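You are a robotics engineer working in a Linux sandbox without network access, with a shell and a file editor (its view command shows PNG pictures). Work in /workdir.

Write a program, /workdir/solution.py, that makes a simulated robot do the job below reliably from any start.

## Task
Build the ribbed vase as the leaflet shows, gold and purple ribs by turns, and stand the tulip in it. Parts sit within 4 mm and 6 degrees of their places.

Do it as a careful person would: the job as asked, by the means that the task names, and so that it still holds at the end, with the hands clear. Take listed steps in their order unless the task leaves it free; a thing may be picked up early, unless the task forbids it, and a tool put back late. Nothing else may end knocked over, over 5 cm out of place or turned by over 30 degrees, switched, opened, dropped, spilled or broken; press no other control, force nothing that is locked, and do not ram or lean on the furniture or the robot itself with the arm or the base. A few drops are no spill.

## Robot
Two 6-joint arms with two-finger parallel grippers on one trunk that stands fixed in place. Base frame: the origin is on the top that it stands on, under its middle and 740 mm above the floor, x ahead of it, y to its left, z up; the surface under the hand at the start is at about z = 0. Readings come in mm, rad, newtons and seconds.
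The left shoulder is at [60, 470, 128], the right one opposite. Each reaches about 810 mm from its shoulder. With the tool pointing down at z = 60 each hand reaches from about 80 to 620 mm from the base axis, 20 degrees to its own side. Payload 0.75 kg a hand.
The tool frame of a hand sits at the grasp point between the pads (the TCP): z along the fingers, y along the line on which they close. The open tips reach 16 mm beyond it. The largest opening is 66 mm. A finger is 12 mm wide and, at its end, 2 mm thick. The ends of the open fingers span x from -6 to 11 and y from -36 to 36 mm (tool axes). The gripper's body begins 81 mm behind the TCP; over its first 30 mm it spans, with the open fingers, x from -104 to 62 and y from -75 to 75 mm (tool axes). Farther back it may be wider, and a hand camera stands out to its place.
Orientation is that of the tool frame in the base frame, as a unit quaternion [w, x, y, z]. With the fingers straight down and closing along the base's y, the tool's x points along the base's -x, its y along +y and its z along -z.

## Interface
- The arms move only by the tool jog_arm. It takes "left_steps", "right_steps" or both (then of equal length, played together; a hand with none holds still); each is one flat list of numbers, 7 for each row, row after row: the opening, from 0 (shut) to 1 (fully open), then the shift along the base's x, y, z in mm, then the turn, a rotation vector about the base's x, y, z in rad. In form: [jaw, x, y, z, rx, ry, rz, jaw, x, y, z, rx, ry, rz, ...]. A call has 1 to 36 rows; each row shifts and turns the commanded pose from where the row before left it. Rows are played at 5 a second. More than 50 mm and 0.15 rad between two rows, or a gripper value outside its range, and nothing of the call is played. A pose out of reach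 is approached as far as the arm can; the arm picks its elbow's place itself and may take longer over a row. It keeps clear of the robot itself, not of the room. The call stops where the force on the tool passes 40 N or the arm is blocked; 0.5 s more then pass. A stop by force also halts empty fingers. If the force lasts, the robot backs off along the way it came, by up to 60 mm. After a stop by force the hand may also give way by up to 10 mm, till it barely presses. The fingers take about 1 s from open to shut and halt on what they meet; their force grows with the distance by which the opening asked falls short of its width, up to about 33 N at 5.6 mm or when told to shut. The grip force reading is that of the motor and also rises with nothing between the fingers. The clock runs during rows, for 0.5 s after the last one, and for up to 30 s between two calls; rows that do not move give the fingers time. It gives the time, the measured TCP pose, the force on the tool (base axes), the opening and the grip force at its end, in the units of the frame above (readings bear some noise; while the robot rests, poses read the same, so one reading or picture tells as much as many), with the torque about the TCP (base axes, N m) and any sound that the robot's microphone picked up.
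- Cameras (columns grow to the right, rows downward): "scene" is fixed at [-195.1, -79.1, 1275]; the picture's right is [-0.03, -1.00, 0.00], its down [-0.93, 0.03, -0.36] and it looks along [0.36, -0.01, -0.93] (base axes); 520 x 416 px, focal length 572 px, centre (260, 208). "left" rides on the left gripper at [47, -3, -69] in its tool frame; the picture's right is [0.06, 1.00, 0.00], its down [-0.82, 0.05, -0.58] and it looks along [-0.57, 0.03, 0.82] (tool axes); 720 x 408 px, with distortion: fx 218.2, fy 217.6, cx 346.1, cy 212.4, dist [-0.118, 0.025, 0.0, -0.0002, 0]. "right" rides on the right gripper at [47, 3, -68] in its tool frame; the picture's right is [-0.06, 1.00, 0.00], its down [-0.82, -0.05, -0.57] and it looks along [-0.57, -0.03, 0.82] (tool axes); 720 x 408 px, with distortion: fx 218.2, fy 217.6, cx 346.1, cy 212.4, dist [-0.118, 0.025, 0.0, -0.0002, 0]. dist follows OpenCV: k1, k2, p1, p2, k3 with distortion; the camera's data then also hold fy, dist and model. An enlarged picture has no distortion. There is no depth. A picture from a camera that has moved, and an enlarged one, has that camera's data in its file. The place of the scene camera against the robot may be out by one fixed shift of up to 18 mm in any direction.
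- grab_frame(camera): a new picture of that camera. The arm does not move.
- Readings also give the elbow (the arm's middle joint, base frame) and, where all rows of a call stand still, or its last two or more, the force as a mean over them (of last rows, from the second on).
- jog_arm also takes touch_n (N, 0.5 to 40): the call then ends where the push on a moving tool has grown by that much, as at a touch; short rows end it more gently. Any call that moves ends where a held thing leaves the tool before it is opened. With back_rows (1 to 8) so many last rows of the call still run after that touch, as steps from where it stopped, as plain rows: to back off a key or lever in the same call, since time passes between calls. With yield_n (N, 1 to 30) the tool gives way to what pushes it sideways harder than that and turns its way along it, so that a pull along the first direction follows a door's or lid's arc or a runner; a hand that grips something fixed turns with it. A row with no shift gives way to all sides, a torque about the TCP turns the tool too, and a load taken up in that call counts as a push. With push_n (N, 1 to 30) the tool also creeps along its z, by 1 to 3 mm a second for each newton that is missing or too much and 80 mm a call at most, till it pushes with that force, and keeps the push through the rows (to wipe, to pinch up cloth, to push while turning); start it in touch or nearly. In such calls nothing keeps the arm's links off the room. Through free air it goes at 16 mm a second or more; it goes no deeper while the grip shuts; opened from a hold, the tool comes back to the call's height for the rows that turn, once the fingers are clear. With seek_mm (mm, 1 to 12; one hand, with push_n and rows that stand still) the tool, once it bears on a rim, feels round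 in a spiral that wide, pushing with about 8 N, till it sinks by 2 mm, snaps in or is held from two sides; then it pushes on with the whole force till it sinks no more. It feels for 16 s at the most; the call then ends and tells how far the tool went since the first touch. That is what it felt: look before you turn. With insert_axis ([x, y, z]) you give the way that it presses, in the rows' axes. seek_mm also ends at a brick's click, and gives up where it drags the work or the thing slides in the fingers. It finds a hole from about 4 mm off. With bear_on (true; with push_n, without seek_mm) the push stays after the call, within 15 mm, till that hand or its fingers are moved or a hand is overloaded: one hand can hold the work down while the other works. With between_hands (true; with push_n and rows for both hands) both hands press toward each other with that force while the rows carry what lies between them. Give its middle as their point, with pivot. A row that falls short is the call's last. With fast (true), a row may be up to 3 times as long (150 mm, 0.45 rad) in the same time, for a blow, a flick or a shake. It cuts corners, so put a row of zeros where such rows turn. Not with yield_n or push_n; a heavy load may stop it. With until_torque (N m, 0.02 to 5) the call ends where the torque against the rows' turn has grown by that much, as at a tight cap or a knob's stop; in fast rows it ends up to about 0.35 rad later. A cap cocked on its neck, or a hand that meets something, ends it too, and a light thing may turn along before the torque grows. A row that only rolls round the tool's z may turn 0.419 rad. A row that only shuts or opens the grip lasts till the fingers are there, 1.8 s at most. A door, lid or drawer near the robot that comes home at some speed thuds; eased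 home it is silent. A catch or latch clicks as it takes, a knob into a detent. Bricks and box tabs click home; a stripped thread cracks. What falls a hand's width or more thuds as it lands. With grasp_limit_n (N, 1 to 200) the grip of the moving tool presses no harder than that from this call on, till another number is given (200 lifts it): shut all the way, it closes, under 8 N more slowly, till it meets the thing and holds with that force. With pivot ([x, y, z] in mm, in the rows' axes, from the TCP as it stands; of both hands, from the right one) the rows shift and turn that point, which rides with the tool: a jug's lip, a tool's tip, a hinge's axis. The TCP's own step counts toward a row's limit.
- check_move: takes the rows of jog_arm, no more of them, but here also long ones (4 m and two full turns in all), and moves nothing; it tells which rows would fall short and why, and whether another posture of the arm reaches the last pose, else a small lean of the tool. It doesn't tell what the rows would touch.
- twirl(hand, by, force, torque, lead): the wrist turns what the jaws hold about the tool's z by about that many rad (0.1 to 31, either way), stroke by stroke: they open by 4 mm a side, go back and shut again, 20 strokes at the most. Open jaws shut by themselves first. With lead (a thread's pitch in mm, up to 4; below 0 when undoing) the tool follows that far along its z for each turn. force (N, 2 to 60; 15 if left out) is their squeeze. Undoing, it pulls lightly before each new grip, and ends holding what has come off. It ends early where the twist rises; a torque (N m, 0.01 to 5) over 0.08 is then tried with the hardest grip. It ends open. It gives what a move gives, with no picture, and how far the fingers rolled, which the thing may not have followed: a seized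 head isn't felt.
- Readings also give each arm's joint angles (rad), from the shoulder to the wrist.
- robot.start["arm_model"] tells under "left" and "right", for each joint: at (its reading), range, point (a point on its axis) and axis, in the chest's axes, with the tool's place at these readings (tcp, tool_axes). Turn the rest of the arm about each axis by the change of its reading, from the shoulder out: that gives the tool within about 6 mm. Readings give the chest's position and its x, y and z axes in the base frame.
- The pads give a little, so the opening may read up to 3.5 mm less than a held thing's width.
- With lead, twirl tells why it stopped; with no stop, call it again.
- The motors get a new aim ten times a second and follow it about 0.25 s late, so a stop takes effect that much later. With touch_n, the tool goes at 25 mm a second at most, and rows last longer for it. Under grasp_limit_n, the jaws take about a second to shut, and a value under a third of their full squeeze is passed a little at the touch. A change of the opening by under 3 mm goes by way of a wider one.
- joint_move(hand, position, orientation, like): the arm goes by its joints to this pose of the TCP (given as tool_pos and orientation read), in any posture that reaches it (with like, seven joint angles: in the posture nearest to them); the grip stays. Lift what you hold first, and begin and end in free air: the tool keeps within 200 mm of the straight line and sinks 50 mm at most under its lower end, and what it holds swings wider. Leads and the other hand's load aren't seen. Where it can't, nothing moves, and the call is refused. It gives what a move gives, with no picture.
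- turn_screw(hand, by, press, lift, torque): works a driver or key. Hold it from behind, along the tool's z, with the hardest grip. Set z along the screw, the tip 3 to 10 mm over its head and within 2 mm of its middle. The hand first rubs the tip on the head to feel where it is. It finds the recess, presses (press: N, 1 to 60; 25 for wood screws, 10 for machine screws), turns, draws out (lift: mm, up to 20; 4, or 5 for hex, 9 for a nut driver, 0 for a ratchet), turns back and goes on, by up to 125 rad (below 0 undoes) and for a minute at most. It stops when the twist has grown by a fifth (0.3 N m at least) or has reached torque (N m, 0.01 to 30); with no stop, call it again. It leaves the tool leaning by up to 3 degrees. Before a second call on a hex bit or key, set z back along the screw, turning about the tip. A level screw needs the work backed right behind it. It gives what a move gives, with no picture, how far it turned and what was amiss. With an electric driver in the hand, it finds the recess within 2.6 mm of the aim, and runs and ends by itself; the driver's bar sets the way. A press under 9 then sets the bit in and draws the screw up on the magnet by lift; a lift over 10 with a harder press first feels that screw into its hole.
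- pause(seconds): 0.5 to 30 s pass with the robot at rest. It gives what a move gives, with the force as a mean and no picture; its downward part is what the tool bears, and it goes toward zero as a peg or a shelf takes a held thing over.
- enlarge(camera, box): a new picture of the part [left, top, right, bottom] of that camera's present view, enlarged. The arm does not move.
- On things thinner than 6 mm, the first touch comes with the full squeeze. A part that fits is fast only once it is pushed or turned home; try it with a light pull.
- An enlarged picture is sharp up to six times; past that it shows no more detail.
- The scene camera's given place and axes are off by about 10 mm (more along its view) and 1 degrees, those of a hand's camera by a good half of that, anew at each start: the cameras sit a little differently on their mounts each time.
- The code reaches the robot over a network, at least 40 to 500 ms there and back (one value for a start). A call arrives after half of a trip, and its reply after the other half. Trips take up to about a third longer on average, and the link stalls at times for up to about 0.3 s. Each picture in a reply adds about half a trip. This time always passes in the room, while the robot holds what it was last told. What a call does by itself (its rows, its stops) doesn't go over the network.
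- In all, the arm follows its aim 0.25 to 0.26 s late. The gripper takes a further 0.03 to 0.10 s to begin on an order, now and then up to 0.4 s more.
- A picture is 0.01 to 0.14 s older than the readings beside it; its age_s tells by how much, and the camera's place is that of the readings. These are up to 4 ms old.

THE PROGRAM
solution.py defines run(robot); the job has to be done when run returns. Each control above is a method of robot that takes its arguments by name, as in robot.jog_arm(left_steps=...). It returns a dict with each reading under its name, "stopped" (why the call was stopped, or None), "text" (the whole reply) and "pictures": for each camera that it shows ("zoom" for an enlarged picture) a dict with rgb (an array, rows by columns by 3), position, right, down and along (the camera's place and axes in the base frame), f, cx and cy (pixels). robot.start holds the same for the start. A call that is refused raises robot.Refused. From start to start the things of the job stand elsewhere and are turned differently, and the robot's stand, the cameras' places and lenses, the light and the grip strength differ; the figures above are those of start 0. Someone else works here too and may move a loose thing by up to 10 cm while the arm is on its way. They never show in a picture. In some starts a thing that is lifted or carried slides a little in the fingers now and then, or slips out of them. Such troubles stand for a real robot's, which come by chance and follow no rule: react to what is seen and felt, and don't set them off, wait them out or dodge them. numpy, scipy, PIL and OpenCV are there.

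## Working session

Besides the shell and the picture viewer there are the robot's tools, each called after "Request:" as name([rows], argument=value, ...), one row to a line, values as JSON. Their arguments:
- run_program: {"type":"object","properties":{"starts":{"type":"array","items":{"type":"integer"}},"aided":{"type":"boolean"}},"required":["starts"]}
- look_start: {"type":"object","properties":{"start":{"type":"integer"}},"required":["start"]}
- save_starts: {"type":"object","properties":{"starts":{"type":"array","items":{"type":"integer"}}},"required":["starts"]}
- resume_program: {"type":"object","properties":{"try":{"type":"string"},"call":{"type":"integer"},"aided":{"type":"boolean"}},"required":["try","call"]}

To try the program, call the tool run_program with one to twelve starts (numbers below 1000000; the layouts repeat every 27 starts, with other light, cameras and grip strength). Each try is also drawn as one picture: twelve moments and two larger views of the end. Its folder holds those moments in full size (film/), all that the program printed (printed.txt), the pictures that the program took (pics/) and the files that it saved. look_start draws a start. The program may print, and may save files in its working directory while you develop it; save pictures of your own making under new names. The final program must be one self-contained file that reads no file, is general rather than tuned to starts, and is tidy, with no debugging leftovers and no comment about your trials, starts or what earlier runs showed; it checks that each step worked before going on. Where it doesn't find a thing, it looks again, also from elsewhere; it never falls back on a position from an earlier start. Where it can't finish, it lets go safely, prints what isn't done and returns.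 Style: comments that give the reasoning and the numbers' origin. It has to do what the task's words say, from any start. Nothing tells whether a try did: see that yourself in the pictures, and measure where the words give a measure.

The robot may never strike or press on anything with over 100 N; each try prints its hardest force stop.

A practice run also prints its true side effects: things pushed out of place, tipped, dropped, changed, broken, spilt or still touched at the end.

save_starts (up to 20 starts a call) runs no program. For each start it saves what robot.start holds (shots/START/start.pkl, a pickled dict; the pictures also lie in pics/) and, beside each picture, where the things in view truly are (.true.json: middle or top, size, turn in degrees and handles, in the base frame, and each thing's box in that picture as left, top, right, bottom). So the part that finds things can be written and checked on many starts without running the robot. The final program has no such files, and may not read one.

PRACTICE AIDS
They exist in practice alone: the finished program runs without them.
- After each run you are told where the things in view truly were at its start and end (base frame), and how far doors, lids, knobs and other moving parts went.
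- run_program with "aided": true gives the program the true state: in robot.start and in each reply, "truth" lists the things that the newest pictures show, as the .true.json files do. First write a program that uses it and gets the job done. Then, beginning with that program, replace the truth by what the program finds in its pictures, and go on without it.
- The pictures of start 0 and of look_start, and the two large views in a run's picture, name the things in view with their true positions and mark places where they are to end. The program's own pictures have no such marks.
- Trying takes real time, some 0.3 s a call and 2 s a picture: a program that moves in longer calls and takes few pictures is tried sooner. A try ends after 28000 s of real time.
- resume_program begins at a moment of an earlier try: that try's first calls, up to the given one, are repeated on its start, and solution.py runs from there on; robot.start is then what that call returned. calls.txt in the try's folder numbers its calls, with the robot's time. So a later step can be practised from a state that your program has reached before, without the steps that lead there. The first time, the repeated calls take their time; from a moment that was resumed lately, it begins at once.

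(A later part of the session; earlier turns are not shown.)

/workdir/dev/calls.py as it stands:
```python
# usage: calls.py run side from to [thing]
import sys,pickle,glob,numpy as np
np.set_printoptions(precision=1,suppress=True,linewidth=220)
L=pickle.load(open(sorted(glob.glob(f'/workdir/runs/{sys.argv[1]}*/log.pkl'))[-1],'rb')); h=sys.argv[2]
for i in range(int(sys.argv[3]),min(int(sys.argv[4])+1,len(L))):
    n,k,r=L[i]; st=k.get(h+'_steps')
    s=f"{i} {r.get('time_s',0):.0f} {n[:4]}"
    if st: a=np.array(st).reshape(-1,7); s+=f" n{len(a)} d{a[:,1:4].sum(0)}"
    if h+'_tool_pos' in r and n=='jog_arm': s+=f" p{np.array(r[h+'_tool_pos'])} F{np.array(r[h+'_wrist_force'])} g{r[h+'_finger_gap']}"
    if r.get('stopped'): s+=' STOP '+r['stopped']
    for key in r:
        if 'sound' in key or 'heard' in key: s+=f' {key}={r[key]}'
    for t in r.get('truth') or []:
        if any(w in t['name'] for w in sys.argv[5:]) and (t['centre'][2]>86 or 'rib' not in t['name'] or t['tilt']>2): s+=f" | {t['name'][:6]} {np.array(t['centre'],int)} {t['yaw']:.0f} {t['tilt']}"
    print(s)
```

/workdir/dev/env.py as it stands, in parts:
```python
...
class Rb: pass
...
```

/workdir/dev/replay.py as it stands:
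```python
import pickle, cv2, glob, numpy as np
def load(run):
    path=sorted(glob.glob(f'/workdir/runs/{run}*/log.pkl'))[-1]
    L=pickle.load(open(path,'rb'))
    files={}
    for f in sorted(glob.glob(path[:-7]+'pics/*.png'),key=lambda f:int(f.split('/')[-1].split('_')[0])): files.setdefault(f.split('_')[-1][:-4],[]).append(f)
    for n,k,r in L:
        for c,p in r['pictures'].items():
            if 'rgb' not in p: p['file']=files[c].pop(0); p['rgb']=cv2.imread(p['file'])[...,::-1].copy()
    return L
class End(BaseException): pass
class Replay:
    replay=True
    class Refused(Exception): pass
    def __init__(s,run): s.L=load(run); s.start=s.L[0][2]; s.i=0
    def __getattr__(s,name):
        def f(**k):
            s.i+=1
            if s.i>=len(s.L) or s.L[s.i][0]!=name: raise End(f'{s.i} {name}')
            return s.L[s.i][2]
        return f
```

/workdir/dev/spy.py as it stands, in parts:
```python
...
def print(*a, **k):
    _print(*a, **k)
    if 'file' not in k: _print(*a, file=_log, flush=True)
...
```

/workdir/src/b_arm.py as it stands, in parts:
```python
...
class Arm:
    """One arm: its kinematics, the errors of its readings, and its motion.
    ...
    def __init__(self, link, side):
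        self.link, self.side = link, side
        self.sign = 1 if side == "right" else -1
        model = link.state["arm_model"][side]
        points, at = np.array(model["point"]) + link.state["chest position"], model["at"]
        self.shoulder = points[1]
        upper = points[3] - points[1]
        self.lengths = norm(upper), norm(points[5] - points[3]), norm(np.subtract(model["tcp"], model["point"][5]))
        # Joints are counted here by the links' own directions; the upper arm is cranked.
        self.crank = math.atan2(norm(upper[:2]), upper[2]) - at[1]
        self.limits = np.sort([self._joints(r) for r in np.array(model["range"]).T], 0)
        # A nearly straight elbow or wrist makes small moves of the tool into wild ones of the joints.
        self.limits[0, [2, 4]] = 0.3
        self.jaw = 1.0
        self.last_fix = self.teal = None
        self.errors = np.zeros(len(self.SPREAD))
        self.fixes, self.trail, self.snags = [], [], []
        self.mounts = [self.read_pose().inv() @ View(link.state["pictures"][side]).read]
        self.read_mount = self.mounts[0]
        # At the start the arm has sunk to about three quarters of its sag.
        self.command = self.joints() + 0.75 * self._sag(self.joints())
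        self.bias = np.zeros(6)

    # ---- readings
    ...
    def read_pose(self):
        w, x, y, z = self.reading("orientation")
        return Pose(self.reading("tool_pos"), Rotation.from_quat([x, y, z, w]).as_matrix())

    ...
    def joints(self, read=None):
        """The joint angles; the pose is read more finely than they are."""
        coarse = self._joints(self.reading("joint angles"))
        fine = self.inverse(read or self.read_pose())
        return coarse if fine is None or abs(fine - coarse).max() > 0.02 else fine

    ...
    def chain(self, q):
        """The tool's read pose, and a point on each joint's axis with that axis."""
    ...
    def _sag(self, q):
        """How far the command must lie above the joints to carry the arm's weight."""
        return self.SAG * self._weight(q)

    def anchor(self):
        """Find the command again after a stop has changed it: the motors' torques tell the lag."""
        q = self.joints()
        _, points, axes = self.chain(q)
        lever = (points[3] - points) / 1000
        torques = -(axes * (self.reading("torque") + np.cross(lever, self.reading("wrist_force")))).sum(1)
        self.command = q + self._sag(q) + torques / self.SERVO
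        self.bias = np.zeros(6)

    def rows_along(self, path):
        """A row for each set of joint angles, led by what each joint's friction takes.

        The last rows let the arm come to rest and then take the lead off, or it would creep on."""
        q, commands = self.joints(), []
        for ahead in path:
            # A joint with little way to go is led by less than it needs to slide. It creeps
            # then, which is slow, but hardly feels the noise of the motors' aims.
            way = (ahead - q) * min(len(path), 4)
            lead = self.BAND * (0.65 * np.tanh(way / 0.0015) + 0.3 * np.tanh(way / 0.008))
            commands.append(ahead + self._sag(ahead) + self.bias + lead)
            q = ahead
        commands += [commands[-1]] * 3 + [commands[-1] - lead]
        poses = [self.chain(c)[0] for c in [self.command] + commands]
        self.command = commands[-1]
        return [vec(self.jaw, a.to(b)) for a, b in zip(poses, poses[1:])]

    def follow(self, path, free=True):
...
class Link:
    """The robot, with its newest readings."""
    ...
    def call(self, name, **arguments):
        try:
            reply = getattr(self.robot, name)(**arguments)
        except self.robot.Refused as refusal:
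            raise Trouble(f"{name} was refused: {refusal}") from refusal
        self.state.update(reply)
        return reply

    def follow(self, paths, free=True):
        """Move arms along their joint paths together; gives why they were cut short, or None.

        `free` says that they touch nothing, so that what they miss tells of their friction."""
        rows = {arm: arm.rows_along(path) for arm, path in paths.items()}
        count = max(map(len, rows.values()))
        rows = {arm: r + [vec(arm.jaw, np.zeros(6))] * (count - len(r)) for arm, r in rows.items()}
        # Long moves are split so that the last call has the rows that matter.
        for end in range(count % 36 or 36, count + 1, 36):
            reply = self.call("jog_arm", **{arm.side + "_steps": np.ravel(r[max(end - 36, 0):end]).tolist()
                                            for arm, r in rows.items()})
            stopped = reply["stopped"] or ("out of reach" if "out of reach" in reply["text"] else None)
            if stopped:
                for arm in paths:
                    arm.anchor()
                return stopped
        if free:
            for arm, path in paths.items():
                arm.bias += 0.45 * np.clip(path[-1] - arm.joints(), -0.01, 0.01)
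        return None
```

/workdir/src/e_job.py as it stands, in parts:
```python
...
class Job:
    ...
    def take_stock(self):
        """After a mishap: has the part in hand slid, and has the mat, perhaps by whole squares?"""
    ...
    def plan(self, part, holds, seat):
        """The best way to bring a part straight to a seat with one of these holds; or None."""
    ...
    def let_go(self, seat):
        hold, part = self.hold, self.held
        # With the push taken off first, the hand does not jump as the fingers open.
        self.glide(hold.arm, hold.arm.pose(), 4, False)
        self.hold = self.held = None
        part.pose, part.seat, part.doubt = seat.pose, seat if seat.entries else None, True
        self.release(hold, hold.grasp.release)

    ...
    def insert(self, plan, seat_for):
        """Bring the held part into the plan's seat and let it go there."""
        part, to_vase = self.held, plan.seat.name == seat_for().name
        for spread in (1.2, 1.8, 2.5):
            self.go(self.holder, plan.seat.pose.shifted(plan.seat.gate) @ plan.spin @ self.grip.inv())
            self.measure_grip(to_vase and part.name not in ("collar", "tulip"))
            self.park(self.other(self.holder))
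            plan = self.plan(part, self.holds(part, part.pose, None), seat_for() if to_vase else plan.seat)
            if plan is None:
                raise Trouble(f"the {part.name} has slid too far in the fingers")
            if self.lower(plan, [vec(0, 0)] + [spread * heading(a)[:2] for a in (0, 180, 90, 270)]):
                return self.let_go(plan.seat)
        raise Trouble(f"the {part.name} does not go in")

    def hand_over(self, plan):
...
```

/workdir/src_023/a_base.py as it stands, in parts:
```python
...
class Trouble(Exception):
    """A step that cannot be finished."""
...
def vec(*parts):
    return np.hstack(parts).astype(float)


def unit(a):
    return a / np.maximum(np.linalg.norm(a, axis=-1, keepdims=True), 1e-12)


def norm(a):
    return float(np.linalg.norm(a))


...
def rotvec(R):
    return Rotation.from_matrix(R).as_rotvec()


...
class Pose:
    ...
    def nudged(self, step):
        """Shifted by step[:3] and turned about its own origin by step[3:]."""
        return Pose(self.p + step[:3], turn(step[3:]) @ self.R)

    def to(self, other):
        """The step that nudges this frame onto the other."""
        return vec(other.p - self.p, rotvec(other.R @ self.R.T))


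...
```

```bash
cd /workdir && cat > /tmp/q.py <<'E'
exec(open('/workdir/dev/jobs.py').read())
np.set_printoptions(precision=3,suppress=True,linewidth=220)
for f in sorted(glob.glob('shots/*/start.pkl')):
    rb=Rb(); rb.start=pickle.load(open(f,'rb')); link=Link(rb)
    s=f.split('/')[1]
    for h in('left','right'):
        a=Arm(link,h); m=rb.start['arm_model'][h]
        s+=f" | {h} crank {a.crank:.3f} at1 {m['at'][1]:.2f} sh {a.shoulder.round(1)} off {norm(a.chain(a.joints())[0].p-a.read_pose().p):.1f} len {np.array(a.lengths).round(1)}"
    print(s)
print(pickle.load(open('shots/111/start.pkl','rb'))['arm_model']['left'])
E
python3 /tmp/q.py
```

```text
0 | left crank 0.196 at1 0.28 sh [ 60.  469.9 128. ] off 0.0 len [305.9 300.  199.7] | right crank 0.196 at1 0.17 sh [  60.  -470.1  128. ] off 0.0 len [305.9 300.  199.8]
1 | left crank 0.196 at1 0.02 sh [ 59.9 470.1 128.1] off 0.0 len [305.8 300.  199.7] | right crank 0.196 at1 0.49 sh [  59.9 -469.9  128.1] off 0.0 len [305.9 300.  199.7]
10 | left crank 0.196 at1 0.32 sh [ 60.1 470.1 127.9] off 0.0 len [305.9 300.1 199.8] | right crank 0.196 at1 0.38 sh [  60.1 -469.9  127.9] off 0.0 len [305.9 300.  199.8]
100 | left crank 0.196 at1 0.20 sh [ 60.2 470.  128. ] off 0.0 len [305.8 300.  199.7] | right crank 0.196 at1 0.23 sh [  60.2 -470.   128. ] off 0.0 len [305.9 300.  199.7]
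101 | left crank 0.196 at1 0.08 sh [ 60.1 470.3 128. ] off 0.0 len [305.9 300.  199.7] | right crank 0.196 at1 0.34 sh [  60.1 -469.7  128. ] off 0.0 len [305.9 300.  199.7]
102 | left crank 0.196 at1 0.16 sh [ 59.9 469.8 128. ] off 0.0 len [305.9 300.  199.8] | right crank 0.196 at1 0.33 sh [  59.9 -470.2  128. ] off 0.0 len [305.9 300.  199.7]
103 | left crank 0.196 at1 0.09 sh [ 59.9 470.  128. ] off 0.0 len [305.9 300.  199.7] | right crank 0.196 at1 0.45 sh [  59.9 -470.   128. ] off 0.0 len [305.9 300.  199.7]
104 | left crank 0.196 at1 0.14 sh [ 59.9 470.  128.1] off 0.0 len [305.9 300.  199.7] | right crank 0.196 at1 0.35 sh [  59.9 -470.   128.1] off 0.0 len [305.9 300.1 199.8]
105 | left crank 0.196 at1 0.03 sh [ 59.9 470.  127.9] off 0.0 len [305.9 300.  199.8] | right crank 0.196 at1 0.50 sh [  59.9 -470.   127.9] off 0.0 len [305.9 300.  199.7]
106 | left crank 0.196 at1 0.07 sh [ 60.  470.  127.9] off 0.0 len [305.9 300.  199.8] | right crank 0.196 at1 0.58 sh [  60.  -470.   127.9] off 0.0 len [305.9 300.  199.7]
107 | left crank 0.196 at1 0.18 sh [ 60.  470.  127.9] off 0.0 len [305.9 300.  199.8] | right crank 0.196 at1 0.18 sh [  60.  -470.   127.9] off 0.0 len [305.9 300.  199.8]
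108 | left crank 0.196 at1 0.28 sh [ 60.  470.  128.1] off 0.0 len [305.9 300.  199.8] | right crank 0.196 at1 0.37 sh [  60.  -470.   128.1] off 0.0 len [305.9 299.9 199.7]
109 | left crank 0.196 at1 0.04 sh [ 60.  470.1 128.2] off 0.0 len [305.9 300.  199.7] | right crank 0.196 at1 0.40 sh [  60.  -469.9  128.2] off 0.0 len [305.9 300.  199.7]
11 | left crank 0.196 at1 0.15 sh [ 60.1 470.1 128. ] off 0.0 len [305.9 300.  199.8] | right crank 0.196 at1 0.41 sh [  60.1 -469.9  128. ] off 0.0 len [305.9 300.  199.8]
110 | left crank 0.196 at1 -0.05 sh [ 60.1 469.9 127.8] off 0.0 len [305.9 300.  199.7] | right crank 0.196 at1 0.36 sh [  60.1 -470.1  127.8] off 0.0 len [305.9 300.  199.7]
111 | left crank 0.301 at1 -0.25 sh [ 60.  469.9 127.8] off 32.4 len [305.9 300.1 199.7] | right crank 0.196 at1 -0.07 sh [  60.  -470.1  127.8] off 0.0 len [305.9 300.  199.7]
112 | left crank 0.196 at1 0.27 sh [ 60.2 470.  128.1] off 0.0 len [305.9 300.  199.8] | right crank 0.196 at1 0.22 sh [  60.2 -470.   128.1] off 0.0 len [305.9 299.9 199.7]
113 | left crank 0.196 at1 0.18 sh [ 60.  470.1 128.1] off 0.0 len [305.9 299.9 199.7] | right crank 0.196 at1 0.14 sh [  60.  -469.9  128.1] off 0.0 len [305.9 299.9 199.7]
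114 | left crank 0.196 at1 0.12 sh [ 60.1 470.  128. ] off 0.0 len [305.9 300.  199.8] | right crank 0.196 at1 0.26 sh [  60.1 -470.   128. ] off 0.0 len [305.9 300.  199.7]
115 | left crank 0.196 at1 0.19 sh [ 60.1 470.  128.1] off 0.0 len [305.9 300.  199.7] | right crank 0.196 at1 0.17 sh [  60.1 -470.   128.1] off 0.0 len [305.8 300.  199.7]
116 | left crank 0.196 at1 0.00 sh [ 60.1 469.9 127.9] off 0.0 len [305.9 300.  199.7] | right crank 0.196 at1 0.39 sh [  60.1 -470.1  127.9] off 0.0 len [305.9 300.  199.7]
117 | left crank 0.196 at1 0.31 sh [ 60.  470.1 128. ] off 0.0 len [305.9 300.  199.8] | right crank 0.196 at1 0.25 sh [  60.  -469.9  128. ] off 0.0 len [305.9 300.  199.7]
12 | left crank 0.196 at1 0.29 sh [ 60.  470.  128.1] off 0.0 len [305.9 300.1 199.7] | right crank 0.196 at1 0.23 sh [  60.  -470.   128.1] off 0.0 len [305.8 300.  199.7]
13 | left crank 0.196 at1 0.20 sh [ 60.  470.  127.9] off 0.0 len [305.9 300.  199.7] | right crank 0.196 at1 0.44 sh [  60.  -470.   127.9] off 0.0 len [305.9 300.  199.7]
14 | left crank 0.196 at1 0.29 sh [ 60.  470.  128.1] off 0.0 len [305.9 300.  199.7] | right crank 0.196 at1 0.34 sh [  60.  -470.   128.1] off 0.0 len [305.9 300.  199.8]
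15 | left crank 0.196 at1 0.04 sh [ 60.2 469.9 128.1] off 0.0 len [305.9 300.  199.8] | right crank 0.196 at1 0.34 sh [  60.2 -470.1  128.1] off 0.0 len [305.9 300.1 199.8]
16 | left crank 0.196 at1 0.28 sh [ 59.9 469.9 127.9] off 0.0 len [305.9 300.  199.7] | right crank 0.196 at1 0.37 sh [  59.9 -470.1  127.9] off 0.0 len [305.9 299.9 199.7]
17 | left crank 0.196 at1 0.34 sh [ 60.  469.9 127.9] off 0.0 len [305.9 300.  199.7] | right crank 0.196 at1 0.28 sh [  60.  -470.1  127.9] off 0.0 len [305.9 300.  199.8]
18 | left crank 0.196 at1 0.05 sh [ 60.  470.1 128. ] off 0.0 len [305.9 300.  199.7] | right crank 0.196 at1 0.45 sh [  60.  -469.9  128. ] off 0.0 len [305.9 300.  199.7]
19 | left crank 0.196 at1 0.12 sh [ 59.9 470.1 128. ] off 0.0 len [305.9 300.  199.7] | right crank 0.196 at1 0.26 sh [  59.9 -469.9  128. ] off 0.0 len [305.9 300.  199.7]
2 | left crank 0.196 at1 0.03 sh [ 60.1 469.9 127.9] off 0.0 len [305.9 300.  199.8] | right crank 0.196 at1 0.38 sh [  60.1 -470.1  127.9] off 0.0 len [305.8 300.  199.8]
20 | left crank 0.196 at1 0.09 sh [ 60.  470.  127.9] off 0.0 len [305.9 299.9 199.8] | right crank 0.196 at1 0.22 sh [  60.  -470.   127.9] off 0.0 len [305.9 300.1 199.8]
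21 | left crank 0.196 at1 0.26 sh [ 59.8 469.9 128.1] off 0.0 len [305.8 300.  199.7] | right crank 0.196 at1 0.40 sh [  59.8 -470.1  128.1] off 0.0 len [305.9 300.  199.7]
22 | left crank 0.196 at1 0.09 sh [ 60.  470.  128.1] off 0.0 len [305.9 300.  199.7] | right crank 0.196 at1 0.43 sh [  60.  -470.   128.1] off 0.0 len [305.9 300.1 199.7]
23 | left crank 0.196 at1 0.10 sh [ 59.9 469.9 128.1] off 0.0 len [305.9 300.  199.8] | right crank 0.196 at1 0.47 sh [  59.9 -470.1  128.1] off 0.0 len [305.9 300.1 199.7]
24 | left crank 0.196 at1 0.03 sh [ 59.9 470.1 128. ] off 0.0 len [305.9 300.1 199.7] | right crank 0.196 at1 0.37 sh [  59.9 -469.9  128. ] off 0.0 len [305.9 300.  199.7]
25 | left crank 0.196 at1 -0.04 sh [ 60.1 470.1 128. ] off 0.0 len [305.9 300.  199.7] | right crank 0.196 at1 0.47 sh [  60.1 -469.9  128. ] off 0.0 len [305.9 300.  199.7]
26 | left crank 0.196 at1 0.39 sh [ 60.  470.1 128.1] off 0.0 len [305.8 300.  199.7] | right crank 0.196 at1 0.34 sh [  60.  -469.9  128.1] off 0.0 len [305.9 300.  199.7]
27 | left crank 0.196 at1 0.12 sh [ 59.8 470.2 127.9] off 0.0 len [305.9 300.  199.7] | right crank 0.196 at1 0.29 sh [  59.8 -469.8  127.9] off 0.0 len [305.8 300.  199.7]
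28 | left crank 0.196 at1 -0.04 sh [ 60.1 470.2 128. ] off 0.0 len [305.8 300.1 199.7] | right crank 0.196 at1 0.56 sh [  60.1 -469.8  128. ] off 0.0 len [305.8 300.  199.7]
29 | left crank 0.196 at1 0.14 sh [ 60.  470.  128.1] off 0.0 len [305.8 300.1 199.8] | right crank 0.196 at1 0.39 sh [  60.  -470.   128.1] off 0.0 len [305.9 300.  199.7]
3 | left crank 0.203 at1 -0.20 sh [ 60.1 470.1 128. ] off 0.0 len [305.9 300.1 199.7] | right crank 0.196 at1 -0.07 sh [  60.1 -469.9  128. ] off 0.0 len [305.9 300.  199.8]
30 | left crank 0.196 at1 -0.17 sh [ 59.9 470.  128. ] off 0.0 len [305.9 300.  199.7] | right crank 0.196 at1 -0.07 sh [  59.9 -470.   128. ] off 0.0 len [305.9 300.  199.8]
31 | left crank 0.196 at1 0.16 sh [ 60.  470.  128.1] off 0.0 len [305.9 300.  199.7] | right crank 0.196 at1 0.16 sh [  60.  -470.   128.1] off 0.0 len [305.9 300.  199.7]
32 | left crank 0.196 at1 0.15 sh [ 60.  470.  128.1] off 0.0 len [305.9 300.  199.7] | right crank 0.196 at1 0.38 sh [  60.  -470.   128.1] off 0.0 len [305.9 300.  199.7]
33 | left crank 0.196 at1 0.11 sh [ 59.9 470.  128.2] off 0.0 len [305.9 300.  199.8] | right crank 0.196 at1 0.22 sh [  59.9 -470.   128.2] off 0.0 len [305.9 300.  199.7]
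34 | left crank 0.196 at1 0.14 sh [ 59.9 469.8 127.9] off 0.0 len [305.9 300.  199.7] | right crank 0.196 at1 0.24 sh [  59.9 -470.2  127.9] off 0.0 len [305.9 300.1 199.7]
35 | left crank 0.196 at1 0.05 sh [ 59.8 470.  127.8] off 0.0 len [305.9 300.  199.8] | right crank 0.196 at1 0.37 sh [  59.8 -470.   127.8] off 0.0 len [305.9 300.  199.7]
36 | left crank 0.196 at1 0.07 sh [ 60. 470. 128.] off 0.0 len [305.9 300.  199.7] | right crank 0.196 at1 0.43 sh [  60. -470.  128.] off 0.0 len [305.9 300.  199.7]
37 | left crank 0.196 at1 0.23 sh [ 60.3 470.  128. ] off 0.0 len [305.9 300.  199.7] | right crank 0.196 at1 0.20 sh [  60.3 -470.   128. ] off 0.0 len [305.9 300.  199.8]
38 | left crank 0.196 at1 -0.01 sh [ 60.  470.1 128.1] off 0.0 len [305.9 300.  199.8] | right crank 0.196 at1 0.49 sh [  60.  -469.9  128.1] off 0.0 len [305.8 300.1 199.8]
39 | left crank 0.196 at1 0.14 sh [ 60.2 470.  127.9] off 0.0 len [305.9 300.  199.7] | right crank 0.196 at1 0.23 sh [  60.2 -470.   127.9] off 0.0 len [305.9 300.  199.7]
4 | left crank 0.196 at1 0.30 sh [ 60.2 469.9 128.1] off 0.0 len [305.9 300.  199.7] | right crank 0.196 at1 0.21 sh [  60.2 -470.1  128.1] off 0.0 len [305.9 300.  199.8]
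5 | left crank 0.196 at1 0.23 sh [ 59.9 470.  128. ] off 0.0 len [305.9 299.9 199.7] | right crank 0.196 at1 0.25 sh [  59.9 -470.   128. ] off 0.0 len [305.9 299.9 199.7]
6 | left crank 0.196 at1 0.24 sh [ 59.9 470.  128. ] off 0.0 len [305.9 300.  199.7] | right crank 0.196 at1 0.33 sh [  59.9 -470.   128. ] off 0.0 len [305.9 299.9 199.7]
7 | left crank 0.196 at1 0.15 sh [ 59.9 470.  128. ] off 0.0 len [305.9 300.  199.7] | right crank 0.196 at1 0.17 sh [  59.9 -470.   128. ] off 0.0 len [305.9 300.  199.7]
8 | left crank 0.196 at1 -0.04 sh [ 59.9 470.2 128.1] off 0.0 len [305.9 300.  199.7] | right crank 0.196 at1 0.60 sh [  59.9 -469.8  128.1] off 0.0 len [305.9 300.  199.7]
9 | left crank 0.196 at1 0.11 sh [ 60.  470.1 127.9] off 0.0 len [305.9 300.  199.8] | right crank 0.196 at1 0.31 sh [  60.  -469.9  127.9] off 0.0 len [305.9 300.  199.8]
{'at': [0.3351, -0.24853, 0.0, 1.49941, -0.00087, 1.89839, 0.33371], 'range': [[-3.05433, 3.05433], [-1.81514, 1.22173], [0.0, 0.0], [0.03491, 3.10669], [-3.05433, 3.05433], [-1.8326, 2.19911], [-3.05433, 3.05433]], 'point': [[60.0, 470.0, -48.0], [60.0, 470.0, 0.0], [60.0, 470.0, 0.0], [44.8, 475.3, 305.5], [224.1, 412.8, 368.4], [313.8, 381.6, 399.8], [313.0, 382.0, 295.1]], 'axis': [[0.0, 0.0, -1.0], [0.3289, 0.9444, 0.0], [0.0, 0.0, 0.0], [0.3289, 0.9444, 0.0], [-0.8965, 0.3122, -0.3145], [0.3286, 0.9445, 0.0009], [0.007, -0.0034, 1.0]], 'slides': [False, False, False, False, False, False, False], 'tcp': [312.4, 382.3, 200.1], 'tool_axes': [[-1.0, 0.0003, 0.0062], [0.0003, 1.0, 0.0034], [-0.0062, 0.0034, -1.0]]}
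```

```bash
cd /workdir && python3 - <<'E'
import re
p='src/b_arm.py'; s=open(p).read()
s=s.replace('''        upper = points[3] - points[1]
        self.lengths = norm(upper), norm(points[5] - points[3]), norm(np.subtract(model["tcp"], model["point"][5]))
        # Joints are counted here by the links' own directions; the upper arm is cranked.
        self.crank = math.atan2(norm(upper[:2]), upper[2]) - at[1]
''','''        upper, fore = points[3] - points[1], points[5] - points[3]
        self.lengths = norm(upper), norm(fore), norm(np.subtract(model["tcp"], model["point"][5]))
        # Joints are counted here by the links' own directions; the upper arm is cranked.
        self.crank = at[3] - math.acos(unit(upper) @ unit(fore))
''')
open(p,'w').write(s)
E
python3 /tmp/q.py | awk '{print $1,$5,$(NF-17),$0}' | grep -o "crank [0-9.]*" | sort | uniq -c
cat > /tmp/q2.py <<'E'
exec(open('/workdir/dev/env.py').read())
np.set_printoptions(precision=1,suppress=True,linewidth=220)
for run in sys.argv[1:]:
    L=pickle.load(open(f'/workdir/runs/{run}/log.pkl','rb')); rb=Rb(); rb.start=load(run)[0][2] if 0 else L[0][2]
    link=Link.__new__(Link); link.state=dict(L[0][2]); 
    for c in link.state['pictures'].values(): c['rgb']=np.zeros((408,720,3),np.uint8)
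    for h in('left','right'):
        link.state.update(L[0][2]); a=Arm(link,h); cmd=a.chain(a.command)[0]; D=[]; 
        for i,(n,k,r) in enumerate(L):
            link.state.update({x:y for x,y in r.items() if x!='pictures'})
            if n=='jog_arm' and h+'_steps' in k:
                for row in np.array(k[h+'_steps']).reshape(-1,7): cmd=cmd.nudged(row[1:])
                bad=r['stopped'] or 'out of reach' in r['text']
                a.anchor(); est=a.chain(a.command)[0]
                if bad:
                    if D: D=np.array(D); print(run,h,'upto',i,'n',len(D),'mean',D.mean(0),'sd',D.std(0),'max',abs(D).max(0))
                    print('  stop',i,r['stopped'],[l for l in r['text'].split('\n') if 'reach' in l], (cmd.to(est)*vec(1,1,1,1000,1000,1000))); cmd=est; D=[]; continue
                D.append(vec(est.p-cmd.p,1000*rotvec(cmd.R.T@est.R)))
        D=np.array(D); print(run,h,'n',len(D),'mean',D.mean(0),'sd',D.std(0),'max',abs(D).max(0))
E
python3 /tmp/q2.py 026_start110 026_start108 026_start109 024_start105 024_start100
```

```text
      1 crank 0.195
    115 crank 0.196
026_start110 left n 350 mean [ 0.9  0.7  1.7  1.2 -1.5  0.3] sd [3.  1.3 3.3 8.5 7.8 7.4] max [ 9.2  4.7 12.5 23.3 21.3 20.7]
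026_start110 right upto 422 n 58 mean [ 0.6 -0.4  1.6  2.1 -2.5  3. ] sd [1.5 1.3 1.9 7.9 8.9 5.6] max [ 4.4  3.4  6.6 18.6 19.3 15.6]
  stop 422 None ["right hand out of reach, approached as far as the arm can: row 31 (row 31: the arm would meet the robot's body; short by 3.0 mm and 0.017 rad)"] [ -0.3  -1.2  -1.9  -4.   13.3 -28. ]
026_start110 right n 243 mean [ -2.6  -4.1  -1.7  22.  -22.2  -3.8] sd [2.5 1.7 2.1 7.9 7.8 9.6] max [14.3 10.9 10.4 42.4 49.7 24.7]
026_start108 left n 142 mean [-0.4 -0.   4.1 -0.3  0.4 -1.8] sd [2.6 1.6 2.5 7.  8.1 8.5] max [ 9.5  5.1 11.6 21.3 18.6 22.8]
026_start108 right n 250 mean [ 0.5  0.9  2.5  2.1  0.1 -1.6] sd [2.5 1.9 2.8 7.8 8.6 7.5] max [ 9.3  7.9  9.9 24.6 34.1 22.8]
026_start109 left n 287 mean [ 0.1 -1.1  1.5  0.3  2.3  3.6] sd [2.9 1.9 3.  7.2 8.2 8.2] max [10.8  6.8  8.6 18.4 24.6 21.6]
026_start109 right n 296 mean [ 1.   0.7  2.7  5.4 -0.4  2.9] sd [2.6 1.9 3.4 7.8 8.7 7.6] max [ 8.6  6.4 16.9 25.7 33.9 28. ]
024_start105 left n 153 mean [ 0.2 -0.1  2.4 -5.5  2.   2.1] sd [2.8 1.2 2.9 7.7 8.5 7.3] max [ 9.7  4.2  9.5 22.5 21.5 19.3]
024_start105 right n 207 mean [-0.2 -0.5  2.4  2.5 -3.6 -1.6] sd [2.5 1.4 2.1 8.1 7.8 7.4] max [11.4  6.   8.1 21.1 21.  19.3]
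024_start100 left n 109 mean [ 0.2  2.3  4.5 -3.4 -3.6 -3.2] sd [2.6 2.  1.7 9.6 6.9 6.9] max [ 8.3  7.3  9.7 26.  20.4 20.2]
024_start100 right upto 34 n 18 mean [ 0.4  0.   1.6 -3.9  0.6  3.6] sd [2.3 1.1 3.1 8.7 5.5 6.5] max [ 5.5  2.3  8.9 18.3 11.6 13.8]
  stop 34 stopped in row 11 (right hand): the force on the tool passed its limit at 40 N (the readings are from after the stop); the commanded pose is now the measured one [] [  -10.9   132.1    -9.7  -206.     61.  -1079.4]
024_start100 right n 93 mean [  1.6   0.5   6.9 -13.1  -7.6   2.9] sd [1.6 1.3 3.2 9.  6.7 7. ] max [ 6.1  3.4 10.8 35.5 19.2 20. ]
```

```bash
cd /workdir && python3 - <<'E'
p='src/b_arm.py'; s=open(p).read()
s=s.replace('''        self.command = self.joints() + 0.75 * self._sag(self.joints())
        self.bias = np.zeros(6)
''','''        self.command = self.joints() + 0.75 * self._sag(self.joints())
        self.bias, self.anchors = np.zeros(6), math.inf
''')
s=s.replace('''        """Find the command again after a stop has changed it: the motors' torques tell the lag."""
''','''        """Find the command again after a stop has changed it.

        The motors' torques tell the lag, but only to 3 mm and 0.01 rad, so this keeps a running mean."""
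''')
s=s.replace('''        self.command = q + self._sag(q) + torques / self.SERVO
        self.bias = np.zeros(6)
''','''        self.anchors += 1
        self.command = self.command + (q + self._sag(q) + torques / self.SERVO - self.command) / self.anchors
''')
s=s.replace('''        self.command = commands[-1]
        return [vec(self.jaw, a.to(b)) for a, b in zip(poses, poses[1:])]
''','''        self.command, rows = commands[-1], []
        for step in (a.to(b) for a, b in zip(poses, poses[1:])):
            # A row may take 50 mm and 0.15 rad at most.
            count = 1 + int(max(norm(step[:3]) / 49, norm(step[3:]) / 0.145))
            rows += [vec(self.jaw, step / count)] * count
        return rows
''')
old=s[s.index("        # Long moves are split so that the last call"):]
new='''        # Long moves are split so that the last call has the rows that matter.
        for end in range(count % 36 or 36, count + 1, 36):
            reply = self.call("jog_arm", **{arm.side + "_steps": np.ravel(r[max(end - 36, 0):end]).tolist()
                                            for arm, r in rows.items()})
            if stopped := reply["stopped"] or ("out of reach" if "out of reach" in reply["text"] else None):
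                break
        for arm, path in paths.items():
            if stopped:
                arm.bias, arm.anchors = np.zeros(6), 0
            elif free:
                arm.bias += 0.45 * np.clip(path[-1] - arm.joints(), -0.01, 0.01)
            if arm.anchors < 16:
                arm.anchor()
        return stopped
'''
s=s.replace(old,new)
open(p,'w').write(s)
p='src/e_job.py'; s=open(p).read()
s=s.replace('''                return self.let_go(plan.seat)
        raise Trouble(f"the {part.name} does not go in")''','''                return self.let_go(plan.seat)
            self.take_stock()
        raise Trouble(f"the {part.name} does not go in")''')
open(p,'w').write(s)
E
cut -c1-230 runs/026_start109/spy.txt | sed -n '/== collar/,$p'; cut -c1-230 runs/026_start108/spy.txt | sed -n '/== tube/,/== collar/p'; python3 dev/calls.py 026_start110 right 650 664 tube;  python3 dev/calls.py 026_start110 right 776 788 tulip
```

```text
== collar from call 568
[1408 #574] measure collar True est [ 116.6 -259.8   14.7] err [ 0.6 -0.8 -0.3] tilt 0/0 yaw 2/87 [0.98]
[1408 #574] choose collar right>collar score -0 at [ 0.   0.  17.5] z [ 0.  0. -1.] drop 0
[1424 #582] take gap 56.8 [0.93] slip [-0.1  0.2  0.4  0.1  0.  -0. ]
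DROPPED collar at [  65.9 -166.   204.2] call 587
the collar slipped out of the fingers
[1457 #591] take_stock base [array([-319. ,   50.6,    1.6]), array([-311. ,   48.8,    1.3])]
[1493 #604] measure collar True est [   2.8 -165.5   27.2] err [-0.2 -0.5  0.2] tilt 27/153 yaw 3/100 [0.99, 1.0]
[1493 #604] choose collar right>collar score -1 at [ 0.   0.  17.5] z [ 0.  0. -1.] drop 0
[1512 #612] take gap 57.4 [0.91] slip [ 1.6  1.6  1.7  0.3 -0.3  0. ]
[1544 #622] measure_grip est [  0.6  -4.8 196.5] err [-0.4 -0.8  0.5] tilt 0/179 yaw -134/-41 tip moved [-4.  -1.6  0.4] turned [-0.6 -0.5 -0.9] [0.98]
[1586 #639] lower True est [  0.7  -0.2 148.7] err [-0.3 -1.2 -0.3] tilt 0/180 yaw -135/-42 calls 16
[1616 #650] measure collar True est [  0.    0.2 149.3] err [-1.   0.2  0.3] tilt 1/180 yaw 1/-45 [0.81] off [0.2 0.6 0.6]
== tulip from call 650
[1629 #656] measure tulip True est [  61.4 -164.1   20.2] err [-0.6 -0.1  1.2] tilt 87/86 yaw -178/-179 [0.88]
[1629 #656] choose tulip right>air score -4 at [ 8.  0. 90.] z [-1.  0. -0.] drop 0
[1676 #664] take gap 6.5 [0.86] slip [ 0.   0.8  0.7 -0.2  0.   0. ]
DROPPED tulip at [  12.6 -163.8  177.9] call 669
the tulip slipped out of the fingers
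[1711 #674] take_stock base [array([-318.9,   50.5,    1.5]), array([-311. ,   49. ,    0.6])]
[1763 #693] measure tulip True est [  80.  -166.2   19.9] err [ 1.  -0.2  0.9] tilt 86/86 yaw -178/4 [0.71, 0.26, 0.59, 0.87]
[1763 #693] choose tulip right>air score -4 at [10.5  0.  90. ] z [-1.  0. -0.] drop 0
[1815 #702] take gap 6.6 [0.88] slip [ 0.3 -1.2  0.6  0.1  0.  -0. ]
[1844 #712] measure_grip est [ 55.7  51.1 280.6] err [-1.3 -0.9  0.6] tilt 119/119 yaw -57/106 tip moved [-1.5  0.5  0.3] turned [ 0.3 -0.6 -0.1] [0.92]
the left arm has no clear way
[1875 #720] measure_grip est [ 56.1  51.7 323.7] err [-0.9 -0.3  0.7] tilt 120/120 yaw -56/107 tip moved [0.3 0.  1. ] turned [ 1.   0.1 -0. ] [0.96]
[1890 #724] take_stock base [array([-318.9,   50.7,    1.3]), array([-311. ,   49. ,    0.8])]
[1890 #724] choose tulip right>air score -7 at [10.5  0.  90. ] z [-1.  0. -0.] drop 0
[1950 #734] measure_grip est [ 56.7  48.5 285. ] err [-1.3 -1.5 -1. ] tilt 120/120 yaw -56/106 tip moved [-0.8  1.  -0.9] turned [ 0.4  0.  -0. ] [0.94]
the left arm has no clear way
[1984 #742] measure_grip est [ 58.4  50.7 328.6] err [-0.6 -0.3 -0.4] tilt 120/120 yaw -54/106 tip moved [ 0.4 -1.   1.8] turned [ 1.4  0.1 -0.1] [0.93]
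[1999 #746] take_stock base [array([-318.1,   52.2,    1.3]), array([-311. ,   49. ,    0.9])]
[1999 #746] choose tulip right>air score -11 at [10.5  0.  90. ] z [-1.  0. -0.] drop 0
[2059 #755] measure_grip est [-45.9  52.  278.1] err [ 1.1 -0.   1.1] tilt 91/90 yaw 88/-91 tip moved [ 1.2  1.8 -0.3] turned [ 0.2 -0.1  1.6] [0.84]
[2092 #767] take gap 4.4 [0.96] slip [-0.2 -0.   0.7  0.  -0.  -0. ]
[2092 #767] choose tulip left>tulip score -6 at [  5.   0. 164.] z [-1.  0. -0.] drop 15
[2113 #775] measure_grip est [  2.2   0.8 295.9] err [-0.8 -0.2  1.9] tilt 2/2 yaw 58/-95 tip moved [ 2.8 -0.7  4.6] turned [ 1.2 -2.5 -0.4] [0.99]
[2160 #791] lower True est [  2.5  -1.9 142.9] err [-0.5  0.1  1.9] tilt 0/0 yaw 60/-93 calls 15
[2184 #801] measure tulip True est [ -1.    0.6 130. ] err [-0.   0.6  1. ] tilt 4/4 yaw 1/-100 [0.76] off [0.2 0.8 4.1]
== tube from call 368
[906 #368] choose tube right>tube score -4 at [  6.1   0.  155.5] z [-0.9  0.  -0.5] drop 8
[944 #377] take gap 22.9 [0.91] slip [-0.   0.   0.4  0.   0.2  0. ]
DROPPED tube at [ 47.3 116.  195.1] call 382
the tube slipped out of the fingers
[974 #386] take_stock base [array([-266.6,  101.4,    1.8]), array([-255.6,  101. ,    0.3])]
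[992 #395] measure tube False est [123.  103.7  19.8] err [  59.  -106.3   -0.2] tilt 88/90 yaw 82/125 [0.0, 0.2, 0.2, 0.28]
[1035 #409] measure tube True est [ 64.6 211.2  20.3] err [0.6 1.2 0.3] tilt 90/90 yaw 125/125 [0.95, 0.95, 0.95, 0.94]
[1035 #409] choose tube left>tube score -17 at [  6.8   0.  153.8] z [-1.   0.  -0.3] drop 8
[1082 #418] take gap 22.6 [0.72] slip [ 0.   2.3  1.1 -0.2  0.   0. ]
[1107 #432] measure_foot [0.4 0.6] -1.2 [0.92, 0.03] true [([266.0, -99.0], -91.0), ([290.0, -100.0], -90.0)]
[1107 #432] measure_grip est [ -1.1   0.6 266.6] err [-0.1  0.6  0.6] tilt 1/1 yaw 44/-27 tip moved [-2.6 -1.9 -1.5] turned [ 0.1 -0.8  0.7] [0.86]
[1155 #452] lower True est [ 1.5  2.3 99.8] err [ 0.5  0.3 -1.2] tilt 0/1 yaw 44/-28 calls 19
[1191 #464] measure tube True est [ 1.4 -1.3 93.2] err [ 0.4 -2.3  0.2] tilt 2/0 yaw -1/-30 [0.91] off [0.5 0.  1.5]
== collar from call 464
650 1549 jog_ n8 d[ 5.7  4.2 -2.8] p[285.5  72.9 180.1] F[-1.1 -8.6 -3.3] g46.1 | teal v [315  89  87] -90 0
651 1551 jog_ n8 d[ 18.    6.2 -11.1] p[304.6  80.  167.4] F[1.4 9.4 2. ] g46.1 | teal v [315  89  87] -90 0
652 1553 jog_ n7 d[ 6.   3.2 -4.6] p[308.7  82.3 163.3] F[-1.4 -2.   0.3] g46.1 | teal v [315  89  87] -90 0
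653 1556 jog_ n8 d[ 2.5  2.2 -3. ] p[310.3  83.8 159.1] F[-2.1 -9.7 -2. ] g46.1 | teal v [315  89  87] -90 0
654 1558 jog_ n7 d[-1.7  1.2 -0.4] p[309.2  85.5 159.9] F[-1.  -4.5 -0.7] g46.1 | teal v [315  89  87] -90 0
655 1560 jog_ n7 d[-1.3  0.7 -1.1] p[308.7  86.4 159.5] F[ -1.8 -10.8  -2.1] g46.1 | teal v [315  89  87] -90 0
656 1561 jog_ n2 d[0. 0. 0.] p[308.8  86.3 159.6] F[-0.3  0.8  1.3] g22.1 | teal v [315  89  87] -90 0
657 1564 jog_ n12 d[-2.9 -1.2 19.8] p[306.3  86.4 168.6] F[ 0.7  5.8 -1.9] g22.1 | teal v [314  88  96] -89 1
658 1567 jog_ n12 d[-0.5 -0.7 23.8] p[304.1  87.8 189.3] F[ 2.6 16.9  1.9] g22.1 | teal v [313  90 116] -89 2
659 1570 jog_ n8 d[-5.2  1.5 -3.6] p[300.5  86.7 191.1] F[ 2.8 13.6  2.7] g22.1 | teal v [310  88 118] -88 3
660 1572 jog_ n8 d[-4.  -1.   1.7] p[296.5  85.9 193. ] F[ -2.2 -11.9  -5. ] g22.1 | teal v [308  87 119] -87 4
661 1574 jog_ n8 d[-4.4 -0.8  1.8] p[290.3  86.  197.1] F[1.  5.3 0.6] g22.1 | teal v [298  87 122] -86 2
662 1582 jog_ n23 d[ -47.  -150.7  112.6] p[248.7 -59.1 305.2] F[ 0.2  2.4 -7.1] g22.1 | teal v [248  -5 253] 179 52
663 1590 jog_ n36 d[-25.   -5.1  23.4] p[224.2 -68.8 343.2] F[2.2 2.7 1.1] g22.1 | teal v [206 -59 267] 50 12
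664 0 grab | teal v [206 -59 267] 50 12
776 1888 jog_ n1 d[ 4.   1.3 -4.8] p[ 329.5 -247.4  128. ] F[-7.5 -5.9 -0.5] g25.9 | red gl [ 360 -181   19] -9 86
777 1896 jog_ n36 d[ 44.4  -4.9 -53.9] p[ 375.8 -252.2   69.9] F[-2.6 -0.8 -0.2] g25.9 | red gl [ 360 -181   19] -9 86
778 0 grab | red gl [ 360 -181   19] -9 86
779 0 enla | red gl [ 360 -181   19] -9 86
780 1899 jog_ n8 d[-5.5  3.2 -5.3] p[ 369.6 -248.6   60.8] F[ 4.1  3.7 -2.7] g25.9 | red gl [ 360 -181   19] -9 86
781 1901 jog_ n8 d[ -7.5   9.7 -19.6] p[ 363.2 -238.    49.5] F[0.  0.  2.6] g25.9 | red gl [ 360 -181   19] -9 86
782 1904 jog_ n8 d[-3.1  3.5 -7.4] p[ 360.6 -234.7   43.7] F[-3.2 -1.   2.2] g25.9 | red gl [ 360 -181   19] -9 86
783 1906 jog_ n9 d[-1.8  2.  -3.8] p[ 358.9 -232.4   41.3] F[-1.2  0.   5.7] g25.9 | red gl [ 360 -181   19] -9 86
784 1907 jog_ n2 d[0. 0. 0.] p[ 358.8 -232.5   41.1] F[-2.  -0.8  5.3] g25.9 | red gl [ 360 -181   19] -9 86
785 1910 jog_ n10 d[ 9.  -5.3 26.3] p[ 367.  -239.6   60.3] F[-0.1 -1.4  0.1] g25.9 | red gl [ 360 -181   19] -9 86
786 1912 jog_ n8 d[ 7.8 -9.7 22.4] p[ 375.3 -249.3   78.7] F[ 5.9  1.5 -1.2] g25.9 | red gl [ 360 -181   19] -9 86
787 1920 jog_ n34 d[-151.6 -173.8  206.7] p[ 224.4 -422.   294.4] F[0.4 0.8 0.8] g66.0 | red gl [ 360 -181   19] -9 86
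788 1927 jog_ p[ 224.5 -421.9  294.4] F[ 0.2 -0.2  0.6] g66.0 | red gl [ 360 -181   19] -9 86
```

```bash
cd /workdir && sed -n '/DROPPED/,$p' runs/026_start106/spy.txt | cut -c1-200 | head -12; python3 dev/calls.py 026_start106 left 112 140 "gold vase rib" | cut -c1-250 | grep -v "^1.. 0 enla" | tail -22; ls runs/026_start106/film | tail -4
```

```text
DROPPED gold rib 2 at [ 18.4 106.7 172.3] call 86
the gold rib 2 slipped out of the fingers
[262 #89] take_stock base [array([-225.5,   49.1,    5.2]), array([-211.8,   48. ,    0.5])]
[291 #98] measure gold rib 2 False est [-119.4  137.6    5.4] err [ -84.4 -107.4  -78.6] tilt 91/0 yaw 95/-180 [0.28, 0.29, 0.57, 0.0]
[333 #110] measure gold rib 2 False est [ 94.9 138.    9.9] err [ -2.1  21.  -25.1] tilt 87/90 yaw -91/-177 [0.46, 0.45, 0.3, 0.33]
[471 #147] measure gold rib 2 False est [136.1 157.1  11.6] err [ 39.1  40.1 -23.4] tilt 93/90 yaw 115/-177 [0.7, 0.59, 0.61, 0.28]
the gold rib 2 is nowhere to be seen
[599 #179] measure gold rib 2 False est [116.3  96.9  10.6] err [ 19.3 -20.1 -24.4] tilt 86/90 yaw 99/-177 [0.74, 0.76, 0.73, 0.39]
[740 #216] measure gold rib 2 False est [161.1 168.7   3.8] err [ 64.1  51.7 -31.2] tilt 97/90 yaw 119/-177 [0.24, 0.57, 0.59, 0.37]
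the gold rib 2 is nowhere to be seen
[862 #248] measure gold rib 2 False est [102.4 136.8   9.4] err [  5.4  19.8 -25.6] tilt 85/90 yaw -93/-177 [0.49, 0.51, 0.28, 0.37]
the gold rib 2 is nowhere to be seen
112 350 jog_ p[226.6 419.5 290. ] F[-1.1 -1.4 -0.2] g65.8 | gold v [215 -91  88] -89 0 | gold v [312  67  35] -177 90
113 0 grab | gold v [215 -91  88] -89 0 | gold v [312  67  35] -177 90
115 358 jog_ p[226.8 419.8 290. ] F[-0.3 -0.9  0.3] g65.8 | gold v [215 -91  88] -89 0 | gold v [312  67  35] -177 90
116 0 grab | gold v [215 -91  88] -89 0 | gold v [312  67  35] -177 90
118 369 jog_ p[226.7 419.9 289.8] F[-0.1 -0.3 -0.6] g65.8 | gold v [215 -91  88] -89 0 | gold v [312  67  35] -177 90
119 0 grab | gold v [215 -91  88] -89 0 | gold v [312  67  35] -177 90
121 378 jog_ p[226.6 419.9 289.8] F[-0.3  0.  -0.1] g65.8 | gold v [215 -91  88] -89 0 | gold v [312  67  35] -177 90
122 386 jog_ p[226.5 419.9 289.8] F[ 0.3  0.1 -0.2] g65.8 | gold v [215 -91  88] -89 0 | gold v [312  67  35] -177 90
123 0 grab | gold v [215 -91  88] -89 0 | gold v [312  67  35] -177 90
125 393 jog_ p[226.5 419.9 289.8] F[0.9 1.1 0.2] g65.8 | gold v [215 -91  88] -89 0 | gold v [312  67  35] -177 90
126 401 jog_ p[226.5 419.9 289.8] F[ 0.8  0.2 -0.5] g65.8 | gold v [215 -91  88] -89 0 | gold v [312  67  35] -177 90
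127 409 jog_ n29 d[ -12.8 -215.3 -158. ] p[212.6 206.2 128.2] F[-0.2  0.  -1.3] g65.8 | gold v [215 -91  88] -89 0 | gold v [312  67  35] -177 90
128 0 grab | gold v [215 -91  88] -89 0 | gold v [312  67  35] -177 90
130 417 jog_ n15 d[128.7  -0.7   3.4] p[342.2 204.9 130.4] F[ 2.4 -0.9  0. ] g65.8 | gold v [215 -91  88] -89 0 | gold v [312  67  35] -177 90
131 0 grab | gold v [215 -91  88] -89 0 | gold v [312  67  35] -177 90
133 426 jog_ n22 d[-114.6  215.9  153.8] p[228.5 420.5 288.9] F[ 2.6 -1.5  3. ] g65.8 | gold v [215 -91  88] -89 0 | gold v [312  67  35] -177 90
134 431 jog_ p[228.7 420.6 289. ] F[-0.1 -0.9 -0.9] g65.8 | gold v [215 -91  88] -89 0 | gold v [312  67  35] -177 90
135 0 grab | gold v [215 -91  88] -89 0 | gold v [312  67  35] -177 90
137 440 jog_ p[228.7 420.7 288.9] F[ 1.  -0.1  0.9] g65.8 | gold v [215 -91  88] -89 0 | gold v [312  67  35] -177 90
138 447 jog_ n27 d[-132.7 -210.2 -159. ] p[ 95.  211.5 127.7] F[ 0.7  0.  -1.1] g65.8 | gold v [215 -91  88] -89 0 | gold v [312  67  35] -177 90
139 0 grab | gold v [215 -91  88] -89 0 | gold v [312  67  35] -177 90
08_2490s.png
09_3418s.png
10_3789s.png
11_4413s.png
```

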